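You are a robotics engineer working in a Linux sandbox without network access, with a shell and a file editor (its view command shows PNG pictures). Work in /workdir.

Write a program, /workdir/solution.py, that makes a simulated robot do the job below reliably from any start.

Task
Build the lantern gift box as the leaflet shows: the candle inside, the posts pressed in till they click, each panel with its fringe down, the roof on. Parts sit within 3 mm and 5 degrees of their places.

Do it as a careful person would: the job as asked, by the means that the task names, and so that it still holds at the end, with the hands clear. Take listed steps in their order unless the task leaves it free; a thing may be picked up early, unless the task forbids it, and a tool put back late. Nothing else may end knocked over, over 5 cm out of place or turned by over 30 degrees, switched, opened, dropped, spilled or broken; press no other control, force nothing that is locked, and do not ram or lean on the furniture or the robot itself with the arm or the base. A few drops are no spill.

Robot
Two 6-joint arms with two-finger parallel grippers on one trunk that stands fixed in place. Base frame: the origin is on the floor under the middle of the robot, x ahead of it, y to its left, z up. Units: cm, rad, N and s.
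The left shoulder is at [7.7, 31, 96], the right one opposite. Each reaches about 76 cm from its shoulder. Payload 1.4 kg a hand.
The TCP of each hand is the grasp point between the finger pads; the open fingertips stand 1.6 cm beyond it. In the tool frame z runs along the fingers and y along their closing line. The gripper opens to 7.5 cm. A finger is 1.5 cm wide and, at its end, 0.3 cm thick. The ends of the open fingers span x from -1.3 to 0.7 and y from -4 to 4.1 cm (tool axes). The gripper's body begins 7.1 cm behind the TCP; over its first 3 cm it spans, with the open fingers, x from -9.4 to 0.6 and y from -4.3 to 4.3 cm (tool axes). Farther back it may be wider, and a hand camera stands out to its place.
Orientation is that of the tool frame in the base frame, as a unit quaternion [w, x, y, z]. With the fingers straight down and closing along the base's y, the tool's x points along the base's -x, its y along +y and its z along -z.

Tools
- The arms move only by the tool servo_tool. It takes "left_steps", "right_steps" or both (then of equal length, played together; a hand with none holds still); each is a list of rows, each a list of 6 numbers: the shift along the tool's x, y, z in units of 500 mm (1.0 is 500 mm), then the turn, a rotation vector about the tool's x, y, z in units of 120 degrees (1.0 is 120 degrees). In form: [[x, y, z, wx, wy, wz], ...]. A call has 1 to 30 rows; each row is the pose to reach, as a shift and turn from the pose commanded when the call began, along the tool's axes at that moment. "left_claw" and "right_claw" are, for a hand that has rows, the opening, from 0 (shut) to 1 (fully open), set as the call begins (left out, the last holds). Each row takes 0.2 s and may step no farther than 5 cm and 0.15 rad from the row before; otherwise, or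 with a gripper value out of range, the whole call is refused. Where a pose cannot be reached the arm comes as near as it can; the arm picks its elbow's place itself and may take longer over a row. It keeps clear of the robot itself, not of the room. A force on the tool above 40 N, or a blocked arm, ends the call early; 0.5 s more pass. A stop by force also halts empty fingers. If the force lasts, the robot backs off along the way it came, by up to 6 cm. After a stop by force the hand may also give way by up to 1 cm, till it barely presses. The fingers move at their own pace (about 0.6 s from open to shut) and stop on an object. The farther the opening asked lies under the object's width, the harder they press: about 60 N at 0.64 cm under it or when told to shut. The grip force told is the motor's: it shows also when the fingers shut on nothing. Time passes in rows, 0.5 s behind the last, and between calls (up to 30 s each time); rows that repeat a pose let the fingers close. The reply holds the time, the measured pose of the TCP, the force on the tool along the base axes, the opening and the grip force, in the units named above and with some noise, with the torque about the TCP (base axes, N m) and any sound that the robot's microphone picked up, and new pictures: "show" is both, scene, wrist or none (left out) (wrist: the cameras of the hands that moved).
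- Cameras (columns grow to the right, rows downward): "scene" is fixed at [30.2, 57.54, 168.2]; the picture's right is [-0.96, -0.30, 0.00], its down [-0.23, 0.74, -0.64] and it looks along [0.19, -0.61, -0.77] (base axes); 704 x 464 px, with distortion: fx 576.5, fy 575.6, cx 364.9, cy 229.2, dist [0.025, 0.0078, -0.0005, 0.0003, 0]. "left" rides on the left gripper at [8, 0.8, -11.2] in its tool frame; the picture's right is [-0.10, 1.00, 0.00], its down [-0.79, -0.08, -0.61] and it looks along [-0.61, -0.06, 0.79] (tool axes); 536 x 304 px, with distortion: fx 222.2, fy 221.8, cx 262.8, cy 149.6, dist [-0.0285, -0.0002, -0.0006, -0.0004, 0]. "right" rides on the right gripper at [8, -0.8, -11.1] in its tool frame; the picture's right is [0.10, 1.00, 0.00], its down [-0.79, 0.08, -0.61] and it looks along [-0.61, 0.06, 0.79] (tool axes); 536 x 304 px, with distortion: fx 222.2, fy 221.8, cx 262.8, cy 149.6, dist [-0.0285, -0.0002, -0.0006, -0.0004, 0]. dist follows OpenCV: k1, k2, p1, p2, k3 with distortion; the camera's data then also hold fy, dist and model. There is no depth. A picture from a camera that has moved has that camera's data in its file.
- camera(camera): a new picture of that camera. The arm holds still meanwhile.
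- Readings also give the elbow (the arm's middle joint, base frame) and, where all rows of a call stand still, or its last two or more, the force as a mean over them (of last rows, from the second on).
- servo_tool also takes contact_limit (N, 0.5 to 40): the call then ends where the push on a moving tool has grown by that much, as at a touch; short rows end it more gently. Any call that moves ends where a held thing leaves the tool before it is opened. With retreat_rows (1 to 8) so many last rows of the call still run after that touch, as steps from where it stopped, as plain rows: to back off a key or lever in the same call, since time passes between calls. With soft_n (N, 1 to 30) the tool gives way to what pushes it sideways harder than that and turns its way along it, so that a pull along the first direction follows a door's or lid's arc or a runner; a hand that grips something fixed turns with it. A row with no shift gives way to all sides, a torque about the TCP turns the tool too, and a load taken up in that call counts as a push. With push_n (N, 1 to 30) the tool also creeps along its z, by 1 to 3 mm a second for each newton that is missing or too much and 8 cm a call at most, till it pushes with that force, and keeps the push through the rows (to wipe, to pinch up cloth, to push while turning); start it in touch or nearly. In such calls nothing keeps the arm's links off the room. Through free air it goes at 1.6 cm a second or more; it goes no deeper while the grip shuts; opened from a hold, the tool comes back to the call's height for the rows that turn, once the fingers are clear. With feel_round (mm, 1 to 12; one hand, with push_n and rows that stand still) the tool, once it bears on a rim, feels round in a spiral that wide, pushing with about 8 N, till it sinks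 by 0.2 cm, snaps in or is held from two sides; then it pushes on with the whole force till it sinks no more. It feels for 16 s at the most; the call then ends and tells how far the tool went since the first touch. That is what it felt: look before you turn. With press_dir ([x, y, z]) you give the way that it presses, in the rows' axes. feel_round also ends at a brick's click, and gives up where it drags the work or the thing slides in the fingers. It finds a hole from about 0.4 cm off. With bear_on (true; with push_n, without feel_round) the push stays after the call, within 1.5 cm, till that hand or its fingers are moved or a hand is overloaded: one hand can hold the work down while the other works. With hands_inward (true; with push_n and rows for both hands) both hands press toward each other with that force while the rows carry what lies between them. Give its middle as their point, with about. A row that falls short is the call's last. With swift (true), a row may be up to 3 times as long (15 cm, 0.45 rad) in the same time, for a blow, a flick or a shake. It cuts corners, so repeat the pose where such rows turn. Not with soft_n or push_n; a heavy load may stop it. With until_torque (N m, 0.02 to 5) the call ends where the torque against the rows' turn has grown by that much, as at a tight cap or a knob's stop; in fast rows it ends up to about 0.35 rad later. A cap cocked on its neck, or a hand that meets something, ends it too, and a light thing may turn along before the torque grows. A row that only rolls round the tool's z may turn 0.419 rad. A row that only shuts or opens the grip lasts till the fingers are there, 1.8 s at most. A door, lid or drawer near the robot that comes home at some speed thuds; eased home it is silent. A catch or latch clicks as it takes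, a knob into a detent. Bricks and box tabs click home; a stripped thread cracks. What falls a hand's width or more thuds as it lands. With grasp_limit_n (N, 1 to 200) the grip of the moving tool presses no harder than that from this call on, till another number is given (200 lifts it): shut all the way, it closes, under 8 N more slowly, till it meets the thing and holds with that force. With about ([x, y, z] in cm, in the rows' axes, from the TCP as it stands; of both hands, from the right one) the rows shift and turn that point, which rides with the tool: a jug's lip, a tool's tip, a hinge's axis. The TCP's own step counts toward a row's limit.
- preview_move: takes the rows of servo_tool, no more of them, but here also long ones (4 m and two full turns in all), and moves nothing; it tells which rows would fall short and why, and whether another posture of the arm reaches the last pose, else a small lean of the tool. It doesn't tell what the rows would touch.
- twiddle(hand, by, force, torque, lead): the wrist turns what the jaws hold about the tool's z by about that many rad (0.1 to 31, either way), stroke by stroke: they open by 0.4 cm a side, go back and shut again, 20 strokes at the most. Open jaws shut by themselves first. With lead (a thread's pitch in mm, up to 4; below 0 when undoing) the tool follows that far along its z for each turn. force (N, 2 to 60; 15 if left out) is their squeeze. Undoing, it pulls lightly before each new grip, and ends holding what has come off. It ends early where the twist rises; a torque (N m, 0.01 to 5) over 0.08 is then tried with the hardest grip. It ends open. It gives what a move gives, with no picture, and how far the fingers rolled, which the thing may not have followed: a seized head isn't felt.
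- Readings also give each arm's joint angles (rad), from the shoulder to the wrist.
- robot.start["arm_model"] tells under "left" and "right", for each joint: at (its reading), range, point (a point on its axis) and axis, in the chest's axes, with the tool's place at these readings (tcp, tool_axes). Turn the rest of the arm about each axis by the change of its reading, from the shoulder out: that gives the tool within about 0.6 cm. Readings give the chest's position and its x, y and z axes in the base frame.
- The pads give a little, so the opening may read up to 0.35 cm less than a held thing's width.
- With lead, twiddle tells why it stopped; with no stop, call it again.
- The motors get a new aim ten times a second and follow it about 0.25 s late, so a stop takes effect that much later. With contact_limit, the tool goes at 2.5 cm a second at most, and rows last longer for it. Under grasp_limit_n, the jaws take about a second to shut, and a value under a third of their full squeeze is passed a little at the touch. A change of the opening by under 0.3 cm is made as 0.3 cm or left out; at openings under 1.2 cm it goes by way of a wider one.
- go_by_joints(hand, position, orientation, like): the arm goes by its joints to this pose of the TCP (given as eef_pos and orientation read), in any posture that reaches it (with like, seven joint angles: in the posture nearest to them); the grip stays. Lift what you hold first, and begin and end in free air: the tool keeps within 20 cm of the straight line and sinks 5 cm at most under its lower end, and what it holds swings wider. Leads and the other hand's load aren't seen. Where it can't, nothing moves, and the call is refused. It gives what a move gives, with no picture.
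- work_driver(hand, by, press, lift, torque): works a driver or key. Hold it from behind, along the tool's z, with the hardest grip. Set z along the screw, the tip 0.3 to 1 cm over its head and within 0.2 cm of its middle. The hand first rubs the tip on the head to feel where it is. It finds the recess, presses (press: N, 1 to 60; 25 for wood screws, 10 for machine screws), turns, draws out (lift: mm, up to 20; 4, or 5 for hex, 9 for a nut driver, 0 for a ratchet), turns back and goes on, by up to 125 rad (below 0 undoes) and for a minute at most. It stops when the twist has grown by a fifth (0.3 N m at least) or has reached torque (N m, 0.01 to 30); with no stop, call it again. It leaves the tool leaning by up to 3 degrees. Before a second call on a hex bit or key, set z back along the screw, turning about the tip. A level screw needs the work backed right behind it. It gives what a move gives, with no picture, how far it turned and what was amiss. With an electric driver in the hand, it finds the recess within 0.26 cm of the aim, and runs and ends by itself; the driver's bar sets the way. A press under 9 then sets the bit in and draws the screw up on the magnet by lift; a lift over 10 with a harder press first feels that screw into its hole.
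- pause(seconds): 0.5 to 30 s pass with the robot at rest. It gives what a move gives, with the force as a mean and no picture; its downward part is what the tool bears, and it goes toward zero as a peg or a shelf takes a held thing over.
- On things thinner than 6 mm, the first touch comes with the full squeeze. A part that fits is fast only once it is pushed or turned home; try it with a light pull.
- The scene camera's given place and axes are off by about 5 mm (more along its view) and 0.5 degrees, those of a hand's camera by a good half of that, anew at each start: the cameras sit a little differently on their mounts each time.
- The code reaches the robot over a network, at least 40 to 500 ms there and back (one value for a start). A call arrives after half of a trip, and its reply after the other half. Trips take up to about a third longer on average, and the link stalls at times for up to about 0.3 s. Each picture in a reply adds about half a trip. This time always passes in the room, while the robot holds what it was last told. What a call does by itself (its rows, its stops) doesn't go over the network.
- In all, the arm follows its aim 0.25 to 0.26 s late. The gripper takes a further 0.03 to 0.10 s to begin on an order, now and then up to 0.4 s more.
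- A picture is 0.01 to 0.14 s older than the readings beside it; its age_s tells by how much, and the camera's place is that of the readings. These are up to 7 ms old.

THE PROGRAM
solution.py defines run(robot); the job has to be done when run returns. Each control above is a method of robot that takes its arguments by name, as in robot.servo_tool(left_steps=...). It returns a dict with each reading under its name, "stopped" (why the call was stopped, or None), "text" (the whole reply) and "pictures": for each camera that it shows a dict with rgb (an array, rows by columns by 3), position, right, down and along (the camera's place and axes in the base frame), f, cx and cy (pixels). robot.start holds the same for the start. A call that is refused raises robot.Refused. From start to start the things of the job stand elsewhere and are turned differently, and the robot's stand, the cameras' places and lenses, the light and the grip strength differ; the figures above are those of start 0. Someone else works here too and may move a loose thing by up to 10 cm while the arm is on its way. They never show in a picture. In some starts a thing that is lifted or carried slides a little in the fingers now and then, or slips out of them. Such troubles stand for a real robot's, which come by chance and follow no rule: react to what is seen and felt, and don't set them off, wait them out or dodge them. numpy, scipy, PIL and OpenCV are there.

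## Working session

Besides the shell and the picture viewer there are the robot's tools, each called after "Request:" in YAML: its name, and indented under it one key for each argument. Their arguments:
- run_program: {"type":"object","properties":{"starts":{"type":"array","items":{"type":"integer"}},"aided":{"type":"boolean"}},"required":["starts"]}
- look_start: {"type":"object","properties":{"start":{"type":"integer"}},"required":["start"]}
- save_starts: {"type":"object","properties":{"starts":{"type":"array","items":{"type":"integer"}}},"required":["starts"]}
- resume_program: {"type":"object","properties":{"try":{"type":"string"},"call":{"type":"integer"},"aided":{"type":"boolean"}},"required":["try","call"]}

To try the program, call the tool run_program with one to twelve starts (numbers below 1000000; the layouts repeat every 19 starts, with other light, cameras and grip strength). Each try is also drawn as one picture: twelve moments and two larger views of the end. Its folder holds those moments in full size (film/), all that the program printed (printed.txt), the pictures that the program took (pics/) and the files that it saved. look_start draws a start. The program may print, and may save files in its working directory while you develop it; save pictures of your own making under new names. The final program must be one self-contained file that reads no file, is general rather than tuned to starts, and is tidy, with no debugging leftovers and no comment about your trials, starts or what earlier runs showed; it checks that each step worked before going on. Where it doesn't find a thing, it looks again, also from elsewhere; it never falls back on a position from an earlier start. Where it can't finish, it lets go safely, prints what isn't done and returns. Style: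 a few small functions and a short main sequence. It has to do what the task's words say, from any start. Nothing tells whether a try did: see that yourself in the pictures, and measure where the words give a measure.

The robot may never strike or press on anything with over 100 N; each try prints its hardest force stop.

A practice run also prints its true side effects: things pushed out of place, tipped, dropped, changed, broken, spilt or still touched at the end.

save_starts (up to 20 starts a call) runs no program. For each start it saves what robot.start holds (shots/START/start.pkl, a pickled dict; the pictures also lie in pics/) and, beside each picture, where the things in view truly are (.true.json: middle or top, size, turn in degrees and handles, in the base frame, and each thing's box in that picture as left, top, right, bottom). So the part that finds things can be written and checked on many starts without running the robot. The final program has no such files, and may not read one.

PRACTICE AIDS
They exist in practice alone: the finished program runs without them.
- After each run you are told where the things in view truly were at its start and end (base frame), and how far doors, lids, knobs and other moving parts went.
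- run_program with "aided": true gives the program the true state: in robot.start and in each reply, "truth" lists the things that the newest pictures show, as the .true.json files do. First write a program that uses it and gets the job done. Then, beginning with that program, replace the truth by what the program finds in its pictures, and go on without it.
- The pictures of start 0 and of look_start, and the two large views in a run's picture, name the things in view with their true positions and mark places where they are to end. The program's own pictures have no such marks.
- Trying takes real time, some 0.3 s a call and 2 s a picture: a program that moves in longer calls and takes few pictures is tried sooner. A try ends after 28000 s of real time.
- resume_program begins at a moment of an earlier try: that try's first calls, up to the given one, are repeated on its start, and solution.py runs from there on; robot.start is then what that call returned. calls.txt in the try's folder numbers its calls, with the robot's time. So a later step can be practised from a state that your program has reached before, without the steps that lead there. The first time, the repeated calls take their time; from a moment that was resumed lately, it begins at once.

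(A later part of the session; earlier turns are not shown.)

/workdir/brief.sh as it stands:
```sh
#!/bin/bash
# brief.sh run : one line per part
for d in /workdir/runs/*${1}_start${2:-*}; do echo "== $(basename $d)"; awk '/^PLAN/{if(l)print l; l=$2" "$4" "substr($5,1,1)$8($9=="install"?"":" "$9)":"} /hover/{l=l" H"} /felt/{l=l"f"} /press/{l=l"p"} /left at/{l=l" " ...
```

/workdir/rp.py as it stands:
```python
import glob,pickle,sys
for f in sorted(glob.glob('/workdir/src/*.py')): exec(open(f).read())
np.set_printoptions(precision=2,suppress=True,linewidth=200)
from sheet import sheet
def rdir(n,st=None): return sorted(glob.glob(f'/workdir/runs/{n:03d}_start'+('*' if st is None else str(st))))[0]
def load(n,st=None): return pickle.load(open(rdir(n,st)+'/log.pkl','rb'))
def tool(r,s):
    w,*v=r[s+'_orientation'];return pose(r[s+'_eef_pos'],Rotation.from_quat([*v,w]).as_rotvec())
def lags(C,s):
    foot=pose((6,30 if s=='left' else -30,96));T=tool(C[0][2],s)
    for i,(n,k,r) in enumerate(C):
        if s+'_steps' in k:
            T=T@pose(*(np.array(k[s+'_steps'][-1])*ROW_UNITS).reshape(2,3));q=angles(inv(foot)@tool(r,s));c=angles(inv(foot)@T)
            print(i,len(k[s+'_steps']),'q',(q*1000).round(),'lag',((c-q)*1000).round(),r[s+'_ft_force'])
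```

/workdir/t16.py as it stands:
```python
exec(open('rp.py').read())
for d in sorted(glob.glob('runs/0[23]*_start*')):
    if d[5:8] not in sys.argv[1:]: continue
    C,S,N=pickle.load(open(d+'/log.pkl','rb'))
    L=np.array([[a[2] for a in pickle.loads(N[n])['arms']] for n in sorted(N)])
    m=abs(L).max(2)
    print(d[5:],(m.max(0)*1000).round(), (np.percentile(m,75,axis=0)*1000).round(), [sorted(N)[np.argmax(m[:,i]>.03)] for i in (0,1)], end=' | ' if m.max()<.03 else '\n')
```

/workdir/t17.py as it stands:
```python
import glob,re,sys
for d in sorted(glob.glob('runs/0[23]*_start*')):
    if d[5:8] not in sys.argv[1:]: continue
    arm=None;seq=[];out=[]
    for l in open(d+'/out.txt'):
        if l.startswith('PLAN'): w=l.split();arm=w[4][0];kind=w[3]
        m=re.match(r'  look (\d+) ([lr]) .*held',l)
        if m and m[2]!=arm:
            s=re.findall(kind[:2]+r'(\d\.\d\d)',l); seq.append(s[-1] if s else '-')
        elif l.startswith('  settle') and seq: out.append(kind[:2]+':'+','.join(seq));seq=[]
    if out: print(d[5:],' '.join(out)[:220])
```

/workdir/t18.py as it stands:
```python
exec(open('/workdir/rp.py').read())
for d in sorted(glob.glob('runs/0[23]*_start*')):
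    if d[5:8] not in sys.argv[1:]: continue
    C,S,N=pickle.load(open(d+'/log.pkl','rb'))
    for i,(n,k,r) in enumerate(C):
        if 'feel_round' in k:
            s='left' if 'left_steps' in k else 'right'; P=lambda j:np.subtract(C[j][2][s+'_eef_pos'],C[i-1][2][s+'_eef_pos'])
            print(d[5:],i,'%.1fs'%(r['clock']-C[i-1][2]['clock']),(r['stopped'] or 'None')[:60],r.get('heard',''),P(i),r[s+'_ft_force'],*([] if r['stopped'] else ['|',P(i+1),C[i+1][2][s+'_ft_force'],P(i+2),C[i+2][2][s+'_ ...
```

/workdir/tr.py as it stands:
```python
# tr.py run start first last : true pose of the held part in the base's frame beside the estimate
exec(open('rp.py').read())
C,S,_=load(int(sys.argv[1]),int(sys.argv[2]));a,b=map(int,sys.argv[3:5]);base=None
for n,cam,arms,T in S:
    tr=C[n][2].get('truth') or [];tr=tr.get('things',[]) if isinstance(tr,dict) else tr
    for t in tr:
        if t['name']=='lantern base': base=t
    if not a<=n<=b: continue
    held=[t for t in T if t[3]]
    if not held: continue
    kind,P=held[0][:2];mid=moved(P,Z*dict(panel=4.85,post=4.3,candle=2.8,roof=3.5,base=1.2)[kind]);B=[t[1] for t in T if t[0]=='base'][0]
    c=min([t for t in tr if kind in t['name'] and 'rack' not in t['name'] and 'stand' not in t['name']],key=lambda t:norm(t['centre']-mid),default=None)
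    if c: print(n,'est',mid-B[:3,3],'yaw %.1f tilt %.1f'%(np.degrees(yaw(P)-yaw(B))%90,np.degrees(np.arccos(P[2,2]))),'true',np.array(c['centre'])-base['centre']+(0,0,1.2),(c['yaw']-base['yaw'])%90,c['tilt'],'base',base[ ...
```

Request:
run_program:
  starts: [178,180,117,190,191,192,193,194,195,196,197,198]
  aided: true

```text
start 178: the program ran to its end; ended at 657 s after 309 calls; force stops 0; side effects: none; picture: runs/031_start178/film.png
truly, at the start (base frame, cm): lantern base middle [36.3, 10.5, 75.2], turned 78.0 degrees; battery candle middle [56.8, 19.4, 76.8], turned 104.0 degrees; lantern panel middle [38.2, 25.4, 79.6], turned -82.0 degrees; lantern panel middle [41.9, 25.9, 79.6], turned -82.0 degrees; lantern panel middle [45.6, 26.4, 79.6], turned -82.0 degrees; lantern panel middle [49.2, 27.0, 79.6], turned -82.0 degrees; lantern roof middle [46.0, -20.6, 77.5], turned 124.0 degrees; lantern post middle [48.9, 1.5, 80.5], turned -70.0 degrees; lantern post middle [54.1, 3.4, 80.5], turned -70.0 degrees; lantern post middle [50.8, -3.7, 80.5], turned -70.0 degrees; lantern post middle [56.0, -1.9, 80.5], turned -70.0 degrees; panel rack middle [43.7, 26.2, 75.2], turned -82.0 degrees; yellow gift soap middle [39.0, 81.5, 75.6], turned 0.0 degrees
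truly, at the end (base frame, cm): lantern base middle [34.6, -0.2, 75.2], turned 90.0 degrees; battery candle middle [34.5, -0.2, 78.5], turned -3.0 degrees; lantern panel middle [34.7, 4.4, 81.2], turned 0.0 degrees; lantern panel middle [30.0, -0.3, 81.2], turned -90.0 degrees; lantern panel middle [34.6, -4.8, 81.2], turned 0.0 degrees; lantern panel middle [39.2, -0.3, 81.2], turned -90.0 degrees; lantern roof middle [34.6, -0.2, 89.1], turned -180.0 degrees; lantern post middle [30.0, 4.4, 80.7], turned -89.0 degrees; lantern post middle [39.2, -4.8, 80.7], turned -179.0 degrees; lantern post middle [30.0, -4.8, 80.7], turned -179.0 degrees; lantern post middle [39.2, 4.4, 80.7], turned -90.0 degrees; panel rack middle [43.6, 26.2, 75.2], turned -82.0 degrees
Trouble: the candle has moved.
The lantern is built.

start 180: the program ran to its end; ended at 573 s after 266 calls; force stops 0; side effects: none; picture: runs/031_start180/film.png
truly, at the start (base frame, cm): lantern base middle [63.8, 5.4, 75.2], turned -92.0 degrees; battery candle middle [52.0, -4.0, 76.8], turned 85.0 degrees; lantern panel middle [38.8, 17.8, 79.6], turned -102.0 degrees; lantern panel middle [42.5, 17.0, 79.6], turned -102.0 degrees; lantern panel middle [46.1, 16.2, 79.6], turned -102.0 degrees; lantern panel middle [49.7, 15.5, 79.6], turned -102.0 degrees; lantern roof middle [57.1, -39.7, 77.5], turned 73.0 degrees; lantern post middle [49.8, -16.4, 80.5], turned -104.0 degrees; lantern post middle [55.3, -17.8, 80.5], turned -104.0 degrees; lantern post middle [48.4, -21.8, 80.5], turned -104.0 degrees; lantern post middle [53.9, -23.2, 80.5], turned -104.0 degrees; yellow gift soap middle [44.0, 66.5, 75.6], turned 0.0 degrees; panel rack middle [44.3, 16.6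, 75.2], turned -102.0 degrees; red gift tray right inner wall middle [42.0, 76.7, 74.1], turned to 0.0 degrees (shut 90.0, open 0.0)
truly, at the end (base frame, cm): lantern base middle [36.0, 0.3, 75.2], turned -179.0 degrees; battery candle middle [36.0, 0.2, 78.5], turned 61.0 degrees; lantern panel middle [40.6, 0.3, 81.2], turned -89.0 degrees; lantern panel middle [35.9, 5.0, 81.2], turned 1.0 degrees; lantern panel middle [31.3, 0.3, 81.2], turned -89.0 degrees; lantern panel middle [36.0, -4.3, 81.2], turned 1.0 degrees; lantern roof middle [36.0, 0.4, 89.1], turned 91.0 degrees; lantern post middle [40.5, 5.0, 80.7], turned -179.0 degrees; lantern post middle [31.4, -4.3, 80.7], turned 1.0 degrees; lantern post middle [40.6, -4.2, 80.7], turned -89.0 degrees; lantern post middle [31.3, 4.9, 80.7], turned 1.0 degrees; yellow gift soap middle [44.0, 66.5, 75.6], turned 0.0 degrees; red gift tray right front ear middle [32.4, 82.0, 74.1], turned to 0.0 degrees (shut 90.0, open 0.0); red gift tray right inner wall middle [42.0, 76.7, 74.1], turned to 0.0 degrees (shut 90.0, open 0.0); red gift tray right wall top middle [42.0, 79.5, 74.1], turned to 0.0 degrees (shut 90.0, open 0.0); red gift tray right outer wall middle [42.0, 82.3, 74.1], turned to 0.0 degrees (shut 90.0, open 0.0)
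truly, parts that move: red gift tray right inner wall turns from 90 (shut) to 0 (open) degrees: 0 at the start, 0 to 0 on the way, 0 at the end; red gift tray right front ear turns from 90 (shut) to 0 (open) degrees: 0 at the start, 0 to 0 on the way, 0 at the end; red gift tray right wall top turns from 90 (shut) to 0 (open) degrees: 0 at the start, 0 to 0 on the way, 0 at the end; red gift tray right outer wall turns from 90 (shut) to 0 (open) degrees: 0 at the start, 0 to 0 on the way, 0 at the end
The lantern is built.

start 117: the program ran to its end; ended at 805 s after 364 calls; force stops 0; side effects: none; picture: runs/031_start117/film.png
truly, at the start (base frame, cm): lantern base middle [48.5, 5.6, 75.2], turned -27.0 degrees; battery candle middle [46.8, 43.7, 76.8], turned 23.0 degrees; lantern panel middle [54.4, 26.7, 79.6], turned -109.0 degrees; lantern panel middle [57.9, 25.5, 79.6], turned -109.0 degrees; lantern panel middle [61.4, 24.3, 79.6], turned -109.0 degrees; lantern panel middle [65.0, 23.2, 79.6], turned -109.0 degrees; lantern roof middle [57.0, -40.3, 77.5], turned 70.0 degrees; lantern post middle [48.9, -16.2, 80.5], turned -76.0 degrees; lantern post middle [54.3, -14.8, 80.5], turned -76.0 degrees; lantern post middle [50.2, -21.6, 80.5], turned -76.0 degrees; lantern post middle [55.6, -20.3, 80.5], turned -76.0 degrees; yellow gift soap middle [49.0, 71.5, 75.6], turned 0.0 degrees
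truly, at the end (base frame, cm): lantern base middle [37.3, 0.7, 75.2], turned 0.0 degrees; battery candle middle [37.2, 0.7, 78.5], turned -92.0 degrees; lantern panel middle [41.9, 0.6, 81.2], turned 89.0 degrees; lantern panel middle [37.3, 5.3, 81.2], turned 179.0 degrees; lantern panel middle [32.7, 0.7, 81.2], turned 89.0 degrees; lantern panel middle [37.3, -4.0, 81.2], turned 180.0 degrees; lantern roof middle [37.4, 0.7, 89.1], turned 90.0 degrees; lantern post middle [32.7, -3.9, 80.7], turned -1.0 degrees; lantern post middle [32.7, 5.3, 80.7], turned -1.0 degrees; lantern post middle [41.9, -4.0, 80.7], turned -90.0 degrees; lantern post middle [41.9, 5.2, 80.7], turned -1.0 degrees; yellow gift soap middle [49.0, 71.5, 75.6], turned 0.0 degrees
truly, parts that move: red gift tray right inner wall turns from 90 (shut) to 0 (open) degrees: 0 at the start, 0 to 0 on the way, 0 at the end; red gift tray right wall top turns from 90 (shut) to 0 (open) degrees: 0 at the start, 0 to 0 on the way, 0 at the end; red gift tray right outer wall turns from 90 (shut) to 0 (open) degrees: 0 at the start, 0 to 0 on the way, 0 at the end
The candle missed its seat.
The post missed its seat.
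The post missed its seat.
The post missed its seat.
The lantern is built.

start 190: the program ran to its end; ended at 730 s after 330 calls; force stops 0; side effects: none; picture: runs/031_start190/film.png
truly, at the start (base frame, cm): lantern base middle [44.3, 1.0, 75.2], turned -176.0 degrees; battery candle middle [67.0, 26.8, 76.8], turned -160.0 degrees; lantern panel middle [46.0, 23.7, 79.6], turned -121.0 degrees; lantern panel middle [49.2, 21.8, 79.6], turned -121.0 degrees; lantern panel middle [52.3, 19.8, 79.6], turned -121.0 degrees; lantern panel middle [55.5, 17.9, 79.6], turned -121.0 degrees; lantern roof middle [55.3, -38.9, 77.5], turned 16.0 degrees; lantern post middle [48.0, -12.9, 80.5], turned -98.0 degrees; lantern post middle [53.5, -13.7, 80.5], turned -98.0 degrees; lantern post middle [47.2, -18.5, 80.5], turned -98.0 degrees; lantern post middle [52.7, -19.3, 80.5], turned -98.0 degrees; panel rack middle [50.8, 20.8, 75.2], turned -121.0 degrees; yellow gift soap middle [49.0, 71.5, 75.6], turned 0.0 degrees
truly, at the end (base frame, cm): lantern base middle [34.4, 0.2, 75.2], turned 179.0 degrees; battery candle middle [34.4, 0.2, 78.5], turned 58.0 degrees; lantern panel middle [39.0, 0.2, 81.2], turned 89.0 degrees; lantern panel middle [34.5, 4.8, 81.2], turned 179.0 degrees; lantern panel middle [29.9, 0.2, 81.2], turned 89.0 degrees; lantern panel middle [34.4, -4.4, 81.2], turned 179.0 degrees; lantern roof middle [34.5, 0.3, 89.1], turned 89.0 degrees; lantern post middle [39.0, -4.4, 80.7], turned 179.0 degrees; lantern post middle [29.8, -4.4, 80.7], turned -1.0 degrees; lantern post middle [29.9, 4.8, 80.7], turned -1.0 degrees; lantern post middle [39.1, 4.8, 80.7], turned -1.0 degrees
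The post missed its seat.
Trouble: out of reach.
The lantern is built.

start 191: the program ran to its end; ended at 806 s after 358 calls; force stops 0; side effects: none; picture: runs/031_start191/film.png
truly, at the start (base frame, cm): lantern base middle [47.3, 4.0, 75.2], turned -139.0 degrees; battery candle middle [33.2, 13.7, 76.8], turned 5.0 degrees; lantern panel middle [49.0, 25.6, 79.6], turned -111.0 degrees; lantern panel middle [52.4, 24.3, 79.6], turned -111.0 degrees; lantern panel middle [55.9, 22.9, 79.6], turned -111.0 degrees; lantern panel middle [59.3, 21.6, 79.6], turned -111.0 degrees; lantern roof middle [48.3, -41.7, 77.5], turned -37.0 degrees; lantern post middle [48.2, -15.8, 80.5], turned -113.0 degrees; lantern post middle [53.4, -18.0, 80.5], turned -113.0 degrees; lantern post middle [46.1, -21.0, 80.5], turned -113.0 degrees; lantern post middle [51.2, -23.2, 80.5], turned -113.0 degrees; post stand middle [49.7, -19.5, 75.1], turned -113.0 degrees; yellow gift soap middle [39.0, 71.5, 75.6], turned 0.0 degrees; panel rack middle [54.2, 23.6, 75.2], turned -111.0 degrees; red gift tray right inner wall middle [37.0, 81.7, 74.1], turned to 0.0 degrees (shut 90.0, open 0.0)
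truly, at the end (base frame, cm): lantern base middle [35.7, -0.1, 75.2], turned -180.0 degrees; battery candle middle [35.8, -0.1, 78.5], turned 36.0 degrees; lantern panel middle [35.7, -4.7, 81.2], turned 180.0 degrees; lantern panel middle [40.3, -0.1, 81.2], turned 90.0 degrees; lantern panel middle [35.7, 4.5, 81.2], turned -180.0 degrees; lantern panel middle [31.1, -0.1, 81.2], turned 90.0 degrees; lantern roof middle [35.8, -0.1, 89.1], turned 0.0 degrees; lantern post middle [31.1, 4.5, 80.7], turned -90.0 degrees; lantern post middle [40.3, -4.7, 80.7], turned -90.0 degrees; lantern post middle [31.1, -4.7, 80.7], turned 0.0 degrees; lantern post middle [40.3, 4.5, 80.7], turned -89.0 degrees
truly, parts that move: red gift tray right inner wall turns from 90 (shut) to 0 (open) degrees: 0 at the start, 0 to 0 on the way, 0 at the end; red gift tray right front ear turns from 90 (shut) to 0 (open) degrees: 0 at the start, 0 to 0 on the way, 0 at the end; red gift tray right wall top turns from 90 (shut) to 0 (open) degrees: 0 at the start, 0 to 0 on the way, 0 at the end
The post missed its seat.
The post missed its seat.
The lantern is built.

start 192: the program ran to its end; ended at 746 s after 337 calls; force stops 0; side effects: none; picture: runs/031_start192/film.png
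truly, at the start (base frame, cm): lantern base middle [52.3, -7.2, 75.2], turned -86.0 degrees; battery candle middle [43.7, 11.1, 76.8], turned -104.0 degrees; lantern panel middle [52.1, 11.5, 79.6], turned -79.0 degrees; lantern panel middle [55.7, 12.2, 79.6], turned -79.0 degrees; lantern panel middle [59.3, 12.9, 79.6], turned -79.0 degrees; lantern panel middle [63.0, 13.6, 79.6], turned -79.0 degrees; lantern roof middle [55.7, -43.5, 77.5], turned -15.0 degrees; lantern post middle [38.8, -23.8, 80.5], turned -73.0 degrees; lantern post middle [44.1, -22.2, 80.5], turned -73.0 degrees; lantern post middle [40.4, -29.2, 80.5], turned -73.0 degrees; lantern post middle [45.7, -27.6, 80.5], turned -73.0 degrees; post stand middle [42.2, -25.7, 75.1], turned -73.0 degrees; yellow gift soap middle [39.0, 61.5, 75.6], turned 0.0 degrees; red gift tray right inner wall middle [37.0, 71.7, 74.1], turned to 0.0 degrees (shut 90.0, open 0.0); red gift tray right wall top middle [37.0, 74.5, 74.1], turned to 0.0 degrees (shut 90.0, open 0.0); red gift tray right front ear middle [27.4, 77.0, 74.1], turned to 0.0 degrees (shut 90.0, open 0.0)
truly, at the end (base frame, cm): lantern base middle [32.6, -5.7, 75.2], turned 1.0 degrees; battery candle middle [32.6, -5.7, 78.5], turned -127.0 degrees; lantern panel middle [32.5, -1.1, 81.2], turned 1.0 degrees; lantern panel middle [28.0, -5.8, 81.2], turned -89.0 degrees; lantern panel middle [32.7, -10.3, 81.2], turned 1.0 degrees; lantern panel middle [37.1, -5.6, 81.2], turned -89.0 degrees; lantern roof middle [32.7, -5.6, 89.1], turned 91.0 degrees; lantern post middle [27.9, -1.2, 80.7], turned 1.0 degrees; lantern post middle [37.1, -1.1, 80.7], turned 0.0 degrees; lantern post middle [28.0, -10.4, 80.7], turned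 1.0 degrees; lantern post middle [37.2, -10.3, 80.7], turned -89.0 degrees; post stand middle [42.0, -25.8, 75.1], turned -74.0 degrees
truly, parts that move: red gift tray right inner wall turns from 90 (shut) to 0 (open) degrees: 0 at the start, 0 to 0 on the way, 0 at the end; red gift tray right wall top turns from 90 (shut) to 0 (open) degrees: 0 at the start, 0 to 0 on the way, 0 at the end; red gift tray right front ear turns from 90 (shut) to 0 (open) degrees: 0 at the start, 0 to 0 on the way, 0 at the end; red gift tray right outer wall turns from 90 (shut) to 0 (open) degrees: 0 at the start, 0 to 0 on the way, 0 at the end; red gift tray right back ear turns from 90 (shut) to 0 (open) degrees: 0 at the start, 0 to 0 on the way, 0 at the end
The panel missed its seat.
The panel missed its seat.
Trouble: the roof has moved.
The lantern is built.

start 193: the program ran to its end; ended at 690 s after 346 calls; force stops 0; side effects: none; picture: runs/031_start193/film.png
truly, at the start (base frame, cm): lantern base middle [48.5, 5.6, 75.2], turned -27.0 degrees; battery candle middle [46.8, 43.7, 76.8], turned 23.0 degrees; lantern panel middle [54.4, 26.7, 79.6], turned -109.0 degrees; lantern panel middle [57.9, 25.5, 79.6], turned -109.0 degrees; lantern panel middle [61.4, 24.3, 79.6], turned -109.0 degrees; lantern panel middle [65.0, 23.2, 79.6], turned -109.0 degrees; lantern roof middle [57.0, -40.3, 77.5], turned 70.0 degrees; lantern post middle [48.9, -16.2, 80.5], turned -76.0 degrees; lantern post middle [54.3, -14.8, 80.5], turned -76.0 degrees; lantern post middle [50.2, -21.6, 80.5], turned -76.0 degrees; lantern post middle [55.6, -20.3, 80.5], turned -76.0 degrees; yellow gift soap middle [49.0, 71.5, 75.6], turned 0.0 degrees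; post stand middle [52.2, -18.2, 75.1], turned -76.0 degrees
truly, at the end (base frame, cm): lantern base middle [36.4, -0.1, 75.2], turned 0.0 degrees; battery candle middle [36.4, -0.2, 78.5], turned -87.0 degrees; lantern panel middle [41.0, -0.1, 81.2], turned 90.0 degrees; lantern panel middle [36.4, 4.5, 81.2], turned -180.0 degrees; lantern panel middle [31.8, -0.2, 81.2], turned 90.0 degrees; lantern panel middle [36.4, -4.8, 81.2], turned -180.0 degrees; lantern roof middle [36.4, -0.2, 89.1], turned 91.0 degrees; lantern post middle [31.8, -4.8, 80.7], turned -1.0 degrees; lantern post middle [31.8, 4.4, 80.7], turned 1.0 degrees; lantern post middle [41.0, -4.7, 80.7], turned -90.0 degrees; lantern post middle [41.0, 4.5, 80.7], turned -1.0 degrees; yellow gift soap middle [49.0, 71.5, 75.6], turned 0.0 degrees
truly, parts that move: red gift tray right inner wall turns from 90 (shut) to 0 (open) degrees: 0 at the start, 0 to 0 on the way, 0 at the end; red gift tray right wall top turns from 90 (shut) to 0 (open) degrees: 0 at the start, 0 to 0 on the way, 0 at the end; red gift tray right outer wall turns from 90 (shut) to 0 (open) degrees: 0 at the start, 0 to 0 on the way, 0 at the end
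The candle missed its seat.
The panel missed its seat.
The panel missed its seat.
The lantern is built.

start 194: the program ran to its end; ended at 687 s after 273 calls; force stops 0; side effects: none; picture: runs/031_start194/film.png
truly, at the start (base frame, cm): lantern base middle [53.3, 7.0, 75.2], turned -91.0 degrees; battery candle middle [45.0, 33.2, 76.8], turned -163.0 degrees; lantern panel middle [35.6, 21.9, 79.6], turned -80.0 degrees; lantern panel middle [39.2, 22.6, 79.6], turned -80.0 degrees; lantern panel middle [42.8, 23.2, 79.6], turned -80.0 degrees; lantern panel middle [46.5, 23.9, 79.6], turned -80.0 degrees; lantern roof middle [54.3, -31.2, 77.5], turned -178.0 degrees; lantern post middle [48.8, -5.8, 80.5], turned -115.0 degrees; lantern post middle [53.9, -8.2, 80.5], turned -115.0 degrees; lantern post middle [46.4, -10.9, 80.5], turned -115.0 degrees; lantern post middle [51.5, -13.2, 80.5], turned -115.0 degrees; post stand middle [50.2, -9.5, 75.1], turned -115.0 degrees; panel rack middle [41.0, 22.9, 75.2], turned -80.0 degrees; yellow gift soap middle [39.0, 76.5, 75.6], turned 0.0 degrees
truly, at the end (base frame, cm): lantern base middle [34.6, 0.0, 75.2], turned -90.0 degrees; battery candle middle [34.7, 0.1, 78.5], turned 119.0 degrees; lantern panel middle [34.7, 4.5, 81.2], turned 0.0 degrees; lantern panel middle [30.1, 0.0, 81.2], turned -90.0 degrees; lantern panel middle [34.6, -4.7, 81.2], turned 0.0 degrees; lantern panel middle [39.2, 0.0, 81.2], turned -90.0 degrees; lantern roof middle [34.7, 0.0, 89.1], turned -90.0 degrees; lantern post middle [39.2, -4.6, 80.7], turned -90.0 degrees; lantern post middle [30.0, -4.6, 80.7], turned -90.0 degrees; lantern post middle [30.0, 4.6, 80.7], turned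 -90.0 degrees; lantern post middle [39.2, 4.6, 80.7], turned 1.0 degrees; panel rack middle [40.8, 22.9, 75.2], turned -80.0 degrees
The lantern is built.

start 195: the program ran to its end; ended at 765 s after 317 calls; force stops 0; side effects: none; picture: runs/031_start195/film.png
truly, at the start (base frame, cm): lantern base middle [62.2, 24.2, 75.2], turned -20.0 degrees; battery candle middle [61.4, 47.9, 76.8], turned -128.0 degrees; lantern panel middle [38.4, 43.7, 79.6], turned -108.0 degrees; lantern panel middle [41.9, 42.5, 79.6], turned -108.0 degrees; lantern panel middle [45.4, 41.4, 79.6], turned -108.0 degrees; lantern panel middle [49.0, 40.2, 79.6], turned -108.0 degrees; lantern roof middle [48.1, -13.7, 77.5], turned -105.0 degrees; lantern post middle [34.9, 18.5, 80.5], turned -93.0 degrees; lantern post middle [40.5, 18.2, 80.5], turned -93.0 degrees; lantern post middle [34.7, 12.9, 80.5], turned -93.0 degrees; lantern post middle [40.3, 12.7, 80.5], turned -93.0 degrees; post stand middle [37.6, 15.6, 75.1], turned -93.0 degrees; panel rack middle [43.7, 41.9, 75.2], turned -108.0 degrees
truly, at the end (base frame, cm): lantern base middle [32.7, 0.3, 75.2], turned -89.0 degrees; battery candle middle [32.7, 0.2, 78.5], turned -119.0 degrees; lantern panel middle [37.3, 0.3, 81.2], turned 90.0 degrees; lantern panel middle [32.6, 4.9, 81.2], turned -179.0 degrees; lantern panel middle [28.1, 0.2, 81.2], turned 90.0 degrees; lantern panel middle [32.7, -4.3, 81.2], turned -179.0 degrees; lantern roof middle [32.7, 0.3, 89.1], turned -89.0 degrees; lantern post middle [28.1, 4.8, 80.7], turned -179.0 degrees; lantern post middle [37.3, -4.3, 80.7], turned -178.0 degrees; lantern post middle [37.3, 4.9, 80.7], turned 1.0 degrees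; lantern post middle [28.1, -4.4, 80.7], turned -179.0 degrees; panel rack middle [43.4, 42.0, 75.2], turned -108.0 degrees
The panel missed its seat.
The panel missed its seat.
The panel missed its seat.
The lantern is built.

start 196: the program ran to its end; ended at 645 s after 308 calls; force stops 0; side effects: none; picture: runs/031_start196/film.png
truly, at the start (base frame, cm): lantern base middle [45.1, 3.5, 75.2], turned 140.0 degrees; battery candle middle [48.6, 32.2, 76.8], turned 41.0 degrees; lantern panel middle [41.9, 19.9, 79.6], turned -87.0 degrees; lantern panel middle [45.6, 20.1, 79.6], turned -87.0 degrees; lantern panel middle [49.3, 20.3, 79.6], turned -87.0 degrees; lantern panel middle [53.0, 20.5, 79.6], turned -87.0 degrees; lantern roof middle [43.9, -30.1, 77.5], turned 76.0 degrees; lantern post middle [46.5, -11.9, 80.5], turned -83.0 degrees; lantern post middle [52.0, -11.3, 80.5], turned -83.0 degrees; lantern post middle [47.1, -17.5, 80.5], turned -83.0 degrees; lantern post middle [52.7, -16.8, 80.5], turned -83.0 degrees; yellow gift soap middle [39.0, 71.5, 75.6], turned 0.0 degrees; panel rack middle [47.5, 20.2, 75.2], turned -87.0 degrees; red gift tray right inner wall middle [37.0, 81.7, 74.1], turned to 0.0 degrees (shut 90.0, open 0.0)
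truly, at the end (base frame, cm): lantern base middle [36.2, 1.0, 75.2], turned 90.0 degrees; battery candle middle [36.2, 1.0, 78.5], turned 50.0 degrees; lantern panel middle [40.8, 1.0, 81.2], turned -90.0 degrees; lantern panel middle [36.1, 5.6, 81.2], turned 0.0 degrees; lantern panel middle [31.5, 1.1, 81.2], turned -90.0 degrees; lantern panel middle [36.1, -3.6, 81.2], turned 0.0 degrees; lantern roof middle [36.2, 1.0, 89.1], turned 90.0 degrees; lantern post middle [40.8, -3.6, 80.7], turned 180.0 degrees; lantern post middle [31.6, 5.6, 80.7], turned 0.0 degrees; lantern post middle [31.6, -3.6, 80.7], turned 0.0 degrees; lantern post middle [40.8, 5.6, 80.7], turned 0.0 degrees
truly, parts that move: red gift tray right inner wall turns from 90 (shut) to 0 (open) degrees: 0 at the start, 0 to 0 on the way, 0 at the end; red gift tray right front ear turns from 90 (shut) to 0 (open) degrees: 0 at the start, 0 to 0 on the way, 0 at the end; red gift tray right wall top turns from 90 (shut) to 0 (open) degrees: 0 at the start, 0 to 0 on the way, 0 at the end
The post missed its seat.
The lantern is built.

start 197: the program ran to its end; ended at 776 s after 341 calls; force stops 0; side effects: none; picture: runs/031_start197/film.png
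truly, at the start (base frame, cm): lantern base middle [36.3, 10.5, 75.2], turned 78.0 degrees; battery candle middle [56.8, 19.4, 76.8], turned 104.0 degrees; lantern panel middle [38.2, 25.4, 79.6], turned -82.0 degrees; lantern panel middle [41.9, 25.9, 79.6], turned -82.0 degrees; lantern panel middle [45.6, 26.4, 79.6], turned -82.0 degrees; lantern panel middle [49.2, 27.0, 79.6], turned -82.0 degrees; lantern roof middle [46.0, -20.6, 77.5], turned 124.0 degrees; lantern post middle [48.9, 1.5, 80.5], turned -70.0 degrees; lantern post middle [54.1, 3.4, 80.5], turned -70.0 degrees; lantern post middle [50.8, -3.7, 80.5], turned -70.0 degrees; lantern post middle [56.0, -1.9, 80.5], turned -70.0 degrees; panel rack middle [43.7, 26.2, 75.2], turned -82.0 degrees; post stand middle [52.5, -0.2, 75.1], turned -70.0 degrees
truly, at the end (base frame, cm): lantern base middle [32.4, -6.0, 75.2], turned 1.0 degrees; lantern panel middle [37.0, -6.0, 81.2], turned -89.0 degrees; lantern panel middle [32.4, -1.4, 81.2], turned 1.0 degrees; lantern panel middle [27.9, -6.1, 81.2], turned -89.0 degrees; lantern panel middle [32.5, -10.6, 81.2], turned 1.0 degrees; lantern roof middle [32.5, -6.1, 89.1], turned -179.0 degrees; lantern post middle [37.1, -10.6, 80.7], turned 1.0 degrees; lantern post middle [27.7, -1.5, 80.7], turned -88.0 degrees; lantern post middle [36.9, -1.4, 80.7], turned 1.0 degrees; lantern post middle [27.9, -10.7, 80.7], turned 1.0 degrees; panel rack middle [43.5, 26.1, 75.2], turned -82.0 degrees
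The candle missed its seat.
The candle missed its seat.
The candle missed its seat.
The lantern is built.

start 198: the program ran to its end; ended at 701 s after 338 calls; force stops 0; side effects: none; picture: runs/031_start198/film.png
truly, at the start (base frame, cm): lantern base middle [44.2, 1.3, 75.2], turned -114.0 degrees; battery candle middle [51.0, 45.1, 76.8], turned 46.0 degrees; lantern panel middle [41.8, 23.4, 79.6], turned -125.0 degrees; lantern panel middle [44.8, 21.3, 79.6], turned -125.0 degrees; lantern panel middle [47.9, 19.1, 79.6], turned -125.0 degrees; lantern panel middle [50.9, 17.0, 79.6], turned -125.0 degrees; lantern roof middle [45.3, -32.1, 77.5], turned 0.0 degrees; lantern post middle [50.4, -12.5, 80.5], turned -87.0 degrees; lantern post middle [56.0, -12.2, 80.5], turned -87.0 degrees; lantern post middle [50.7, -18.1, 80.5], turned -87.0 degrees; lantern post middle [56.3, -17.8, 80.5], turned -87.0 degrees; yellow gift soap middle [39.0, 71.5, 75.6], turned 0.0 degrees; panel rack middle [46.3, 20.2, 75.2], turned -125.0 degrees; red gift tray right inner wall middle [37.0, 81.7, 74.1], turned to 0.0 degrees (shut 90.0, open 0.0)
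truly, at the end (base frame, cm): lantern base middle [35.5, -0.4, 75.2], turned -90.0 degrees; battery candle middle [35.5, -0.3, 78.5], turned 21.0 degrees; lantern panel middle [35.4, 4.3, 81.2], turned 180.0 degrees; lantern panel middle [30.8, -0.3, 81.2], turned 89.0 degrees; lantern panel middle [35.5, -5.0, 81.2], turned 180.0 degrees; lantern panel middle [40.1, -0.4, 81.2], turned 89.0 degrees; lantern roof middle [35.5, -0.4, 89.1], turned 90.0 degrees; lantern post middle [40.1, 4.2, 80.7], turned -91.0 degrees; lantern post middle [30.8, -4.9, 80.7], turned 0.0 degrees; lantern post middle [30.9, 4.3, 80.7], turned -1.0 degrees; lantern post middle [40.0, -5.0, 80.7], turned -90.0 degrees
truly, parts that move: red gift tray right inner wall turns from 90 (shut) to 0 (open) degrees: 0 at the start, 0 to 0 on the way, 0 at the end; red gift tray right front ear turns from 90 (shut) to 0 (open) degrees: 0 at the start, 0 to 0 on the way, 0 at the end; red gift tray right wall top turns from 90 (shut) to 0 (open) degrees: 0 at the start, 0 to 0 on the way, 0 at the end
The post missed its seat.
The panel missed its seat.
The panel missed its seat.
The panel missed its seat.
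The lantern is built.
```

```bash
cd /workdir && cp -r src src_031 && python3 ok.py 31 && ./brief.sh 031 | cut -c1-330 && python3 t17.py 031 && python3 t16.py 031
```

```text
031_start117 10 worst 0.10 cm tilt 0 rack 2.3cm -1° stand 0.7cm 0°
031_start178 10 worst 0.10 cm tilt 0 rack 0.1cm 0° stand 1.8cm 4°
031_start180 10 worst 0.13 cm tilt 0 rack 0.2cm 1° stand 0.5cm 0°
031_start190 10 worst 0.14 cm tilt 0 rack 2.0cm 1° stand 0.3cm -1°
031_start191 10 worst 0.10 cm tilt 0 stand 0.5cm 0° rack 2.6cm -1°
031_start192 10 worst 0.14 cm tilt 0 stand 0.2cm -1° rack 2.1cm 1°
031_start193 10 worst 0.10 cm tilt 0 stand 0.6cm 0° rack 2.1cm 1°
031_start194 10 worst 0.14 cm tilt 0 stand 0.3cm 0° rack 0.2cm 0°
031_start195 10 worst 0.11 cm tilt 0 stand 0.4cm 0° rack 0.3cm 0°
031_start196 10 worst 0.14 cm tilt 0 rack 0.3cm 0° stand 0.4cm -1°
031_start197 10 worst 0.14 cm tilt 0 rack 0.2cm 0° stand 0.6cm -2°
031_start198 10 worst 0.14 cm tilt 0 rack 0.1cm -1° stand 0.6cm 1°
== 031_start117
16 base l10 carry:|36 candle l10: H H 0.95|74 post r15: Hfp 0.97|99 post r15: Hf Hf Hf Hf 0.99|155 post r15: Hf 0.97|183 post r15: Hf 1.00|205 panel l10 drag:|222 panel l10: H 0.86|247 panel l10: H 0.87|274 panel l20: H 0.97|299 panel l10 drag:|316 panel l20: H 0.61|338 roof r15: H 0.89|calls 365 clock None cpu 70.10|
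== 031_start178
16 base r10 carry:|34 candle l20:|TROUBLE the candle has moved|45 candle l10: H 0.90|69 post l25 drag:|82 post l20: Hf 0.97|107 post l20: Hf 0.99|129 post l25: Hf 0.97|152 post l15 drag:|165 post l20: Hfpp 1.00|188 panel l10: H 0.97|210 panel l10: H 0.86|234 panel l15: H 0.94|257 panel l15: H 0.57|280 roof r10: H 0.89|calls 310 
== 031_start180
16 base l45 carry:|37 candle r20: H 0.82|67 post r15: Hpp 0.99|90 post r20: Hp 0.99|111 post r15: Hf 0.99|133 post r20: Hf 0.99|153 panel l15: H 0.85|177 panel l10: H 0.97|197 panel l10: H 0.91|219 panel l15: H 0.97|239 roof r20: H 0.92|calls 267 clock None cpu 59.86|
== 031_start190
16 base l10 carry:|36 candle l45 carry:|53 candle l10: H 0.95|75 post r15: Hf|TROUBLE out of reach|104 post r15: Hf 0.97|117 post r15: Hfp 0.98|143 post r20: Hf 0.97|163 post r20: Hf 1.00|185 panel l10 drag:|200 panel l10: H 0.86|220 panel l10: H 0.83|243 panel l15: H 1.00|268 panel l10 drag:|282 panel l15: H 0.67|303 roof r20: 
== 031_start191
16 base l10 carry:|36 candle l10: H 0.84|61 post r15: Hf Hpp 0.97|110 post r15: Hf Hf 0.99|150 post r15: Hf 0.99|175 post r15: Hf 1.00|197 panel l10 drag:|213 panel l20: H 0.96|236 panel l10: H 0.91|261 panel l15: H 0.97|284 panel l10 drag:|298 panel l20: H 0.94|328 roof r10: H 0.89|calls 359 clock None cpu 68.51|
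== 031_start192
16 base r10 carry:|33 candle l10: H 0.90|63 post r15: Hpp 0.99|88 post r15: Hpp 0.98|110 post r15: Hpp 0.98|135 post r15: Hfpp 1.00|158 panel l20 drag:|175 panel l10: H 0.89|197 panel l30: H H 0.79|230 panel l25: H 0.93|253 panel l10 drag:|266 panel l15: H H 0.97|296 roof r15:|TROUBLE the roof has moved|304 roof r20: H 0.79|call
== 031_start193
16 base l10 carry:|36 candle l10: H H 1.00|69 post r15: Hf 0.99|95 post r15: Hp 0.96|120 post r15: Hf 0.94|143 post r15: Hf 0.97|165 panel l10 drag:|182 panel l10: H H 1.00|212 panel l10: H H 0.94|251 panel l20: H 0.94|277 panel l10 drag:|291 panel l15: H 0.84|316 roof r15: H 0.86|calls 347 clock None cpu 69.15|
== 031_start194
16 base l15 carry:|36 candle l5: H 0.91|57 post r15: Hfpp 0.96|82 post r20: Hfpp 0.97|108 post r20: Hf 0.97|132 post r30: Hfpp 1.00|156 panel l10: H 0.97|181 panel l10: H 1.00|202 panel l15: H 1.00|224 panel l15: H 1.00|246 roof r10: H 0.90|calls 274 clock None cpu 65.76|
== 031_start195
17 base l25 carry:|38 candle l35 carry:|56 candle l10: H 0.81|78 post l15: Hpp 0.91|101 post l15: Hf 0.97|126 post l15: Hpp 0.99|148 post l15: Hfpp 0.98|170 panel l10: H 0.86|192 panel l10: H 0.94|215 panel l10: H H H H 0.94|264 panel l10: H 0.94|289 roof r10: H 0.88|calls 318 clock None cpu 69.52|
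== 031_start196
16 base l10 carry:|36 candle l10: H 1.00|59 post r15: Hpp 0.95|86 post r15: Hf Hpp 0.97|125 post r15: Hf 0.97|152 post r15: Hfppp 0.99|178 panel l15: H 0.88|210 panel l10: H 0.94|230 panel l10: H 0.94|251 panel l15: H 0.97|282 roof r10: H 0.91|calls 309 clock None cpu 66.54|
== 031_start197
16 base l10 carry:|37 candle l20: H H H H 0.96|99 post r20: Hf 0.99|123 post l25: Hfpp 0.99|148 post l35: Hfppp 0.98|175 post r30: Hf 1.00|204 panel l20: H 0.85|232 panel l10: H 0.97|260 panel l10: H 0.91|285 panel l30: H 0.88|311 roof r10: H 0.87|calls 342 clock None cpu 81.46|
== 031_start198
16 base l10 carry:|36 candle l10: H 0.83|60 post r15: Hfpp 0.99|85 post r20: Hf Hf 0.99|123 post r20: Hf 0.99|149 post r20: Hp 0.98|176 panel l10: H 1.00|200 panel l10: H 1.00|223 panel l15: H H H H 1.00|282 panel l15: H 1.00|307 roof r10: H 0.90|calls 339 clock None cpu 62.31|
031_start117 ca:-,-,-,- po:0.83 po:0.91 po:0.96
031_start190 po:0.89
031_start191 po:0.91 po:0.84
031_start192 pa:0.93
031_start193 ca:-,-,-,- pa:0.91 pa:0.88
031_start195 pa:0.90 pa:0.95 pa:0.94
031_start196 po:0.89
031_start197 ca:0.84 ca:0.65,0.61,0.61,0.64 ca:0.71,0.81
031_start198 po:1.00 pa:1.00 pa:1.00 pa:1.00
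031_start117 [29. 30.] [14.  9.] [3, 3] | 031_start178 [20. 11.] [ 9. 10.] [3, 3] | 031_start180 [32. 10.] [32.  9.] [37, 3]
031_start190 [18. 13.] [10.  7.] [3, 3] | 031_start191 [26. 19.] [15. 10.] [3, 3] | 031_start192 [24. 15.] [ 9. 10.] [3, 3] | 031_start193 [31. 13.] [15. 11.] [174, 3]
031_start194 [15. 18.] [ 9. 11.] [3, 3] | 031_start195 [21. 12.] [11.  0.] [4, 4] | 031_start196 [17. 31.] [10.  7.] [3, 117]
031_start197 [28. 24.] [17. 16.] [3, 3] | 031_start198 [26. 16.] [16. 11.] [3, 3] | 
```

```bash
cd /workdir && f() { awk -v a=$2 -v b=$3 '/^PLAN/{p=($2>=a && $2<b)} p' runs/031_start$1/out.txt | grep "hover\|down\|end\|felt\|TROU\|PLAN\|!" | cut -c1-120; }; f 197 37 99; python3 tr.py 31 197 50 99 | cut -c1-100; f 198 223 282;  python3 tr.py 31 198 236 282 | cut -c1-100
```

```text
PLAN 37 t109 candle left 0.34 lean 20 install [57.2  19.39] [-0.  0.]
  hover [-0.02 -0.04  1.38 -0.13  0.04  0.11] aim [0. 0.] drift [0. 0.]
  down [-0.01 -0.09  0.87 -0.13  0.13  0.28]
  end [-0.04 -0.06  0.92 -0.06  0.02  0.32]
  hover [ 0.04  0.11  1.48  0.01 -0.17  0.35] aim [0. 0.] drift [-0.01 -0.05]
  down [ 0.2   0.36  0.98  0.76 -0.47  0.27]
  end [ 0.21  0.39  1.    0.71 -0.46  0.39]
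  hover [ 0.06 -0.18  1.29  0.2  -0.07  0.15] aim [0.15 0.  ] drift [0.11 0.1 ]
  down [ 0.15  0.17  0.97  0.24 -0.32  0.14]
  end [ 0.23  0.13  1.    0.25 -0.36  0.13]
  hover [-0.32 -0.19  1.4   0.    0.09  0.08] aim [-0.15  0.  ] drift [0.12 0.2 ]
  down [-0.31 -0.13  0.29  0.24  0.11  0.2 ]
  end [-0.16 -0.01  0.32  0.48 -0.06 -0.24]
50 est [-0.06 -0.07  7.9 ] yaw 60.2 tilt 0.8 true [-0.1 -0.4  7.8] 82.0 1 base [32.4, -6.1] 0.0 None
52 est [0.07 0.15 5.88] yaw 60.3 tilt 0.3 true [ 0.1 -0.2  5.7] 82.0 1 base [32.4, -6.1] 0.0 None
56 est [-0.02  0.03  5.78] yaw 60.1 tilt 0.1 true [ 0.  -0.3  5.6] 82.0 2 base [32.4, -6.1] 0.0 None
58 est [-0.03  0.06  5.32] yaw 60.3 tilt 0.1 true [ 0.  -0.3  5.1] 82.0 2 base [32.4, -6.1] 0.0 None
63 est [-0.27  0.24  5.3 ] yaw 60.4 tilt 0.6 true [-0.3  0.   5.5] 82.0 2 base [32.4, -6.1] 0.0 None
67 est [0.11 0.17 6.35] yaw 60.2 tilt 1.4 true [ 0.1 -0.2  6.2] 82.0 3 base [32.4, -6.1] 0.0 None
70 est [ 0.08 -0.08  5.88] yaw 60.4 tilt 0.2 true [ 0.1 -0.4  5.7] 82.0 1 base [32.4, -6.1] 0.0 None
72 est [ 0.21 -0.34  5.4 ] yaw 60.4 tilt 0.9 true [ 0.2 -0.7  5.2] 81.0 1 base [32.4, -6.1] 0.0 None
76 est [ 0.03 -0.19  5.24] yaw 60.4 tilt 0.5 true [ 0.  -0.4  5.4] 81.0 1 base [32.4, -6.1] 0.0 None
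77 est [ 0.02 -0.42  5.37] yaw 60.3 tilt 0.8 true [ 0.  -0.4  5.4] 81.0 1 base [32.4, -6.1] 0.0 None
78 est [ 0.01 -0.45  5.38] yaw 60.4 tilt 0.4 true [ 0.  -0.4  5.4] 81.0 1 base [32.4, -6.1] 0.0 None
79 est [-0.   -0.44  5.39] yaw 60.4 tilt 0.2 true [ 0.  -0.4  5.4] 81.0 1 base [32.4, -6.1] 0.0 None
81 est [-0.2   0.04  5.69] yaw 60.2 tilt 0.2 true [-0.2 -0.3  5.5] 81.0 1 base [32.4, -6.1] 0.0 None
83 est [-0.   -0.24  5.4 ] yaw 60.1 tilt 0.4 true [ 0.  -0.6  5.2] 81.0 1 base [32.4, -6.1] 0.0 None
87 est [-0.12 -0.09  5.39] yaw 60.2 tilt 0.6 true [-0.2 -0.4  5.6] 81.0 2 base [32.4, -6.1] 0.0 None
88 est [-0.12 -0.2   5.43] yaw 60.3 tilt 0.7 true [-0.2 -0.4  5.6] 81.0 2 base [32.4, -6.1] 0.0 None
91 est [0.06 0.56 5.98] yaw 60.1 tilt 0.7 true [0.  0.2 5.8] 81.0 2 base [32.4, -6.1] 0.0 None
93 est [-0.    0.37  5.8 ] yaw 60.1 tilt 0.1 true [0.  0.  5.6] 81.0 2 base [32.4, -6.1] 0.0 None
96 est [0.05 0.16 4.72] yaw 59.8 tilt 0.5 true [ 0.  -0.1  4.5] 81.0 1 base [32.4, -6.1] 0.0 None
PLAN 223 t480 panel left 0.26 lean 15 install [48.25 19.51] [-0.  -4.6]
  hover [-0.09 -0.02 10.7  -0.06 -0.01 -0.27] aim [0. 0.] drift [0. 0.]
  down [ 0.19 -0.33  9.88 -0.96 -1.15  0.07]
  end [ 0.18 -0.3   9.92 -0.97 -1.21  0.03]
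  hover [-0.04  0.11 10.6   0.06  0.02  0.02] aim [0. 0.] drift [ 0.11 -0.15]
  down [-0.09  0.03  8.19  0.06 -0.12  0.02]
  end [ 0.06 -0.03  0.62 -0.59 -0.81  0.04]
  hover [ 0.15  0.18 10.65  0.17 -0.08  0.24] aim [0.15 0.  ] drift [ 0.06 -0.13]
  down [ 0.23 -0.03  9.65 -0.89 -0.97  0.21]
  end [ 0.18 -0.04  9.72 -0.89 -1.    0.15]
  hover [-0.26  0.19 10.57 -0.16  0.11 -0.01] aim [-0.15  0.  ] drift [ 0.11 -0.15]
  down [-0.09  0.    8.49 -0.08 -0.48 -0.01]
  end [ 0.05 -0.    0.04  0.18 -0.47  0.22]
237 est [-0.08 -4.67 19.67] yaw 0.1 tilt 0.2 true [-0.1 -4.7 19.7] 89.0 0 base [35.5, -0.3] -90.0 No
241 est [ 0.14 -4.62 17.8 ] yaw 0.4 tilt 0.4 true [ 0.1 -4.7 17.8] 0.0 0 base [35.5, -0.3] -90.0 Non
243 est [-0.12 -4.62 17.95] yaw 89.7 tilt 0.1 true [-0.2 -4.7 18. ] 89.0 0 base [35.5, -0.3] -90.0 N
245 est [ 0.05 -4.82 17.16] yaw 0.0 tilt 1.6 true [ 0.  -4.9 17.2] 89.0 2 base [35.5, -0.3] -90.0 No
250 est [-0.06 -4.92 17.99] yaw 0.4 tilt 1.3 true [-0.1 -5.  18. ] 0.0 1 base [35.5, -0.3] -90.0 Non
252 est [-0.06 -4.5  17.85] yaw 0.0 tilt 0.1 true [-0.1 -4.5 17.8] 0.0 0 base [35.5, -0.3] -90.0 Non
255 est [-0.04 -4.58  7.87] yaw 0.0 tilt 1.0 true [-0.1 -4.6  7.9] 0.0 1 base [35.5, -0.3] -90.0 Non
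259 est [-0.07 -4.67 18.29] yaw 0.2 tilt 1.3 true [-0.1 -4.6 18.3] 0.0 1 base [35.5, -0.4] -90.0 Non
262 est [ 0.12 -4.4  18.02] yaw 89.8 tilt 0.1 true [ 0.2 -4.4 18. ] 89.0 0 base [35.5, -0.4] -90.0 N
264 est [ 0.11 -4.43 17.9 ] yaw 0.2 tilt 0.2 true [ 0.1 -4.4 17.9] 0.0 1 base [35.5, -0.4] -90.0 Non
266 est [ 0.06 -4.56 16.97] yaw 0.2 tilt 1.3 true [ 0.1 -4.5 17. ] 0.0 2 base [35.5, -0.4] -90.0 Non
270 est [ 0.   -4.55 18.2 ] yaw 0.1 tilt 1.3 true [ 0.  -4.5 18.2] 0.0 2 base [35.5, -0.4] -90.0 Non
274 est [-0.13 -4.52 17.76] yaw 0.2 tilt 0.3 true [-0.2 -4.5 17.8] 0.0 0 base [35.5, -0.4] -90.0 Non
276 est [-0.29 -4.39 17.82] yaw 90.0 tilt 0.2 true [-0.3 -4.3 17.8] 89.0 0 base [35.5, -0.4] -90.0 N
279 est [-0.03 -4.62  7.29] yaw 0.2 tilt 0.5 true [-0.1 -4.6  7.3] 0.0 1 base [35.5, -0.4] -90.0 Non
```

```bash
cd /workdir && awk '/^PLAN/{p=($2>=75 && $2<117)} p' runs/031_start190/out.txt | grep -v trials | cut -c1-150 | sed -n 10,34p; python3 t18.py 031 | grep None | cut -c1-170;  awk '/^PLAN/{p=($2>=215 && $2<264)} p' runs/031_start195/out.txt | grep "hover\|down\|end\|!" | cut -c1-110
```

```text
  look 92 r ba0.98 ra0.97 po0.86 held [-0.   -0.    0.01 -0.06 -0.1  -0.01]
  hover [ 0.06  0.06  1.95  0.46 -0.18  0.13] aim [0. 0.] drift [0. 0.]
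  down [ 0.2   0.    1.44 -0.03 -0.5   0.14]
   ! 94 None {'the right tool went since the first touch': [-0.22, 0.08, 0.02]}
  felt [ 0.2   0.04  1.46 -1.8   0.13 -0.65] False
  look 96 r ba0.97 ra0.97 po0.92 held [-0.01 -0.   -0.   -0.05 -0.04 -0.05]
  end [ 0.15 -0.02  1.51 -1.88  0.13 -0.66]
TROUBLE out of reach
  look 102 l ba0.90 st0.99 ra0.97 po0.89 held [-0.03 -0.    0.03 -0.04  0.15 -0.06]
  look 104 r ba0.99 ra0.95 po0.97 held [-0.04 -0.01  0.03 -0.02  0.26 -0.09]
PLAN 104 t259 post right 0.14 lean 15 install [41.16  3.87] [4.6 4.6]
  look 107 r ba0.98 ra0.97 po0.86 held [-0.04 -0.01  0.03 -0.03  0.32 -0.11]
  settle 110 x3 0.10
  look 111 r ba0.97 ra0.98 po0.93 held [-0.04 -0.01  0.02 -0.03  0.36 -0.14]
  hover [-0.04 -0.07  1.97 -0.39  0.2   0.06] aim [0. 0.] drift [0. 0.]
  down [ 0.05 -0.06  1.4  -0.05 -0.3  -0.12]
   ! 113 stopped in row 3 (right hand): it sank and bears again, or is held from two sides; the commanded pose is now the measured one {'the right too
  felt [ 0.07  0.18  0.07 -0.14 -0.33 -0.47] True
  look 114 r ba0.94 ra0.98 po0.92 held [-0.01 -0.01 -0.01 -0.03  0.76 -0.14]
  end [-0.08 -0.01  0.07 -0.15  0.05 -0.62]
  look 117 r ba0.95 ra0.95
  left at [-0.04  0.01  0.    0.06 -0.11 -0.04] 0.97
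031_start117 115 17.1s None  [ 0.23  0.23 -0.26] [-4.0, -4.5, 9.0] | [ 0.07  0.29 -0.01] [-0.9, -0.2, -0.7] [ 0.07  0.29 -0.02] [0.2, -0.1, -0.2]
031_start117 128 17.1s None  [ 0.25  0.22 -0.25] [-3.8, -4.1, 9.8] | [ 0.12  0.16 -0.05] [-0.7, -0.2, 0.2] [ 0.14  0.18 -0.05] [-0.9, -0.3, 0.7]
031_start117 140 17.1s None  [ 0.31  0.21 -0.22] [-3.6, -3.5, 9.1] | [ 0.14  0.26 -0.07] [-3.5, -4.0, 1.2] [ 0.24  0.2  -0.06] [-1.4, -0.6, 1.2]
031_start190 94 17.3s None  [-0.39  0.2  -0.07] [-0.6, -4.9, 8.9] | [-0.18  0.05 -0.01] [-3.7, -2.8, 1.1] [-0.07 -0.03  0.01] [-1.8, 0.5, 0.7]
031_start191 84 17.1s None  [-0.44  0.43 -0.14] [-1.7, -5.6, 9.4] | [-0.38 -0.07 -0.01] [-1.6, -1.9, -0.2] [-0.37 -0.07 -0.01] [-2.2, -2.1, 1.2]
031_start191 132 17.3s None  [-0.38  0.49 -0.11] [-4.2, -5.0, 9.4] | [-0.4   0.43  0.01] [3.2, -0.1, 2.5] [-0.4   0.43  0.01] [2.8, 1.6, 2.4]
031_start196 102 17.2s None  [ 0.24  0.23 -0.12] [-2.4, -1.6, 10.1] | [0.81 1.16 0.12] [-2.6, -1.1, -0.3] [0.91 1.38 0.25] [1.6, 1.4, -0.4]
031_start198 106 17.0s None  [ 0.25  0.26 -0.12] [-2.5, -2.7, 8.2] | [0.29 0.78 0.08] [-0.3, -0.6, 0.9] [0.29 0.78 0.07] [0.1, -0.9, 1.5]
  hover [ 0.03 -0.02 10.79  0.24 -0.23 -0.09] aim [0. 0.] drift [0. 0.]
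  down [ 0.11  0.07 10.38  0.88 -1.36 -0.13]
  end [ 0.04  0.09  9.55  0.93 -1.45 -0.28]
  hover [-0.14 -0.05 10.45 -0.41 -0.18 -0.22] aim [0. 0.] drift [0.06 0.04]
  down [ 0.04  0.03  9.71  0.64 -0.75 -0.25]
  end [ 0.06  0.06  9.74  0.7  -1.03 -0.36]
  hover [ 0.03 -0.11 10.6  -0.3  -0.21 -0.  ] aim [0.15 0.  ] drift [0.09 0.06]
  down [ 0.19  0.05  9.81  0.67 -0.69 -0.04]
  end [ 0.17  0.06  9.85  0.7  -0.71 -0.09]
  hover [-0.2  -0.04 10.69  0.42  0.11 -0.19] aim [-0.15  0.  ] drift [0.11 0.09]
  down [-0.19  0.04  8.49  0.47 -0.13  0.12]
  end [-0.14  0.15  0.3   0.61 -0.15 -0.17]
```

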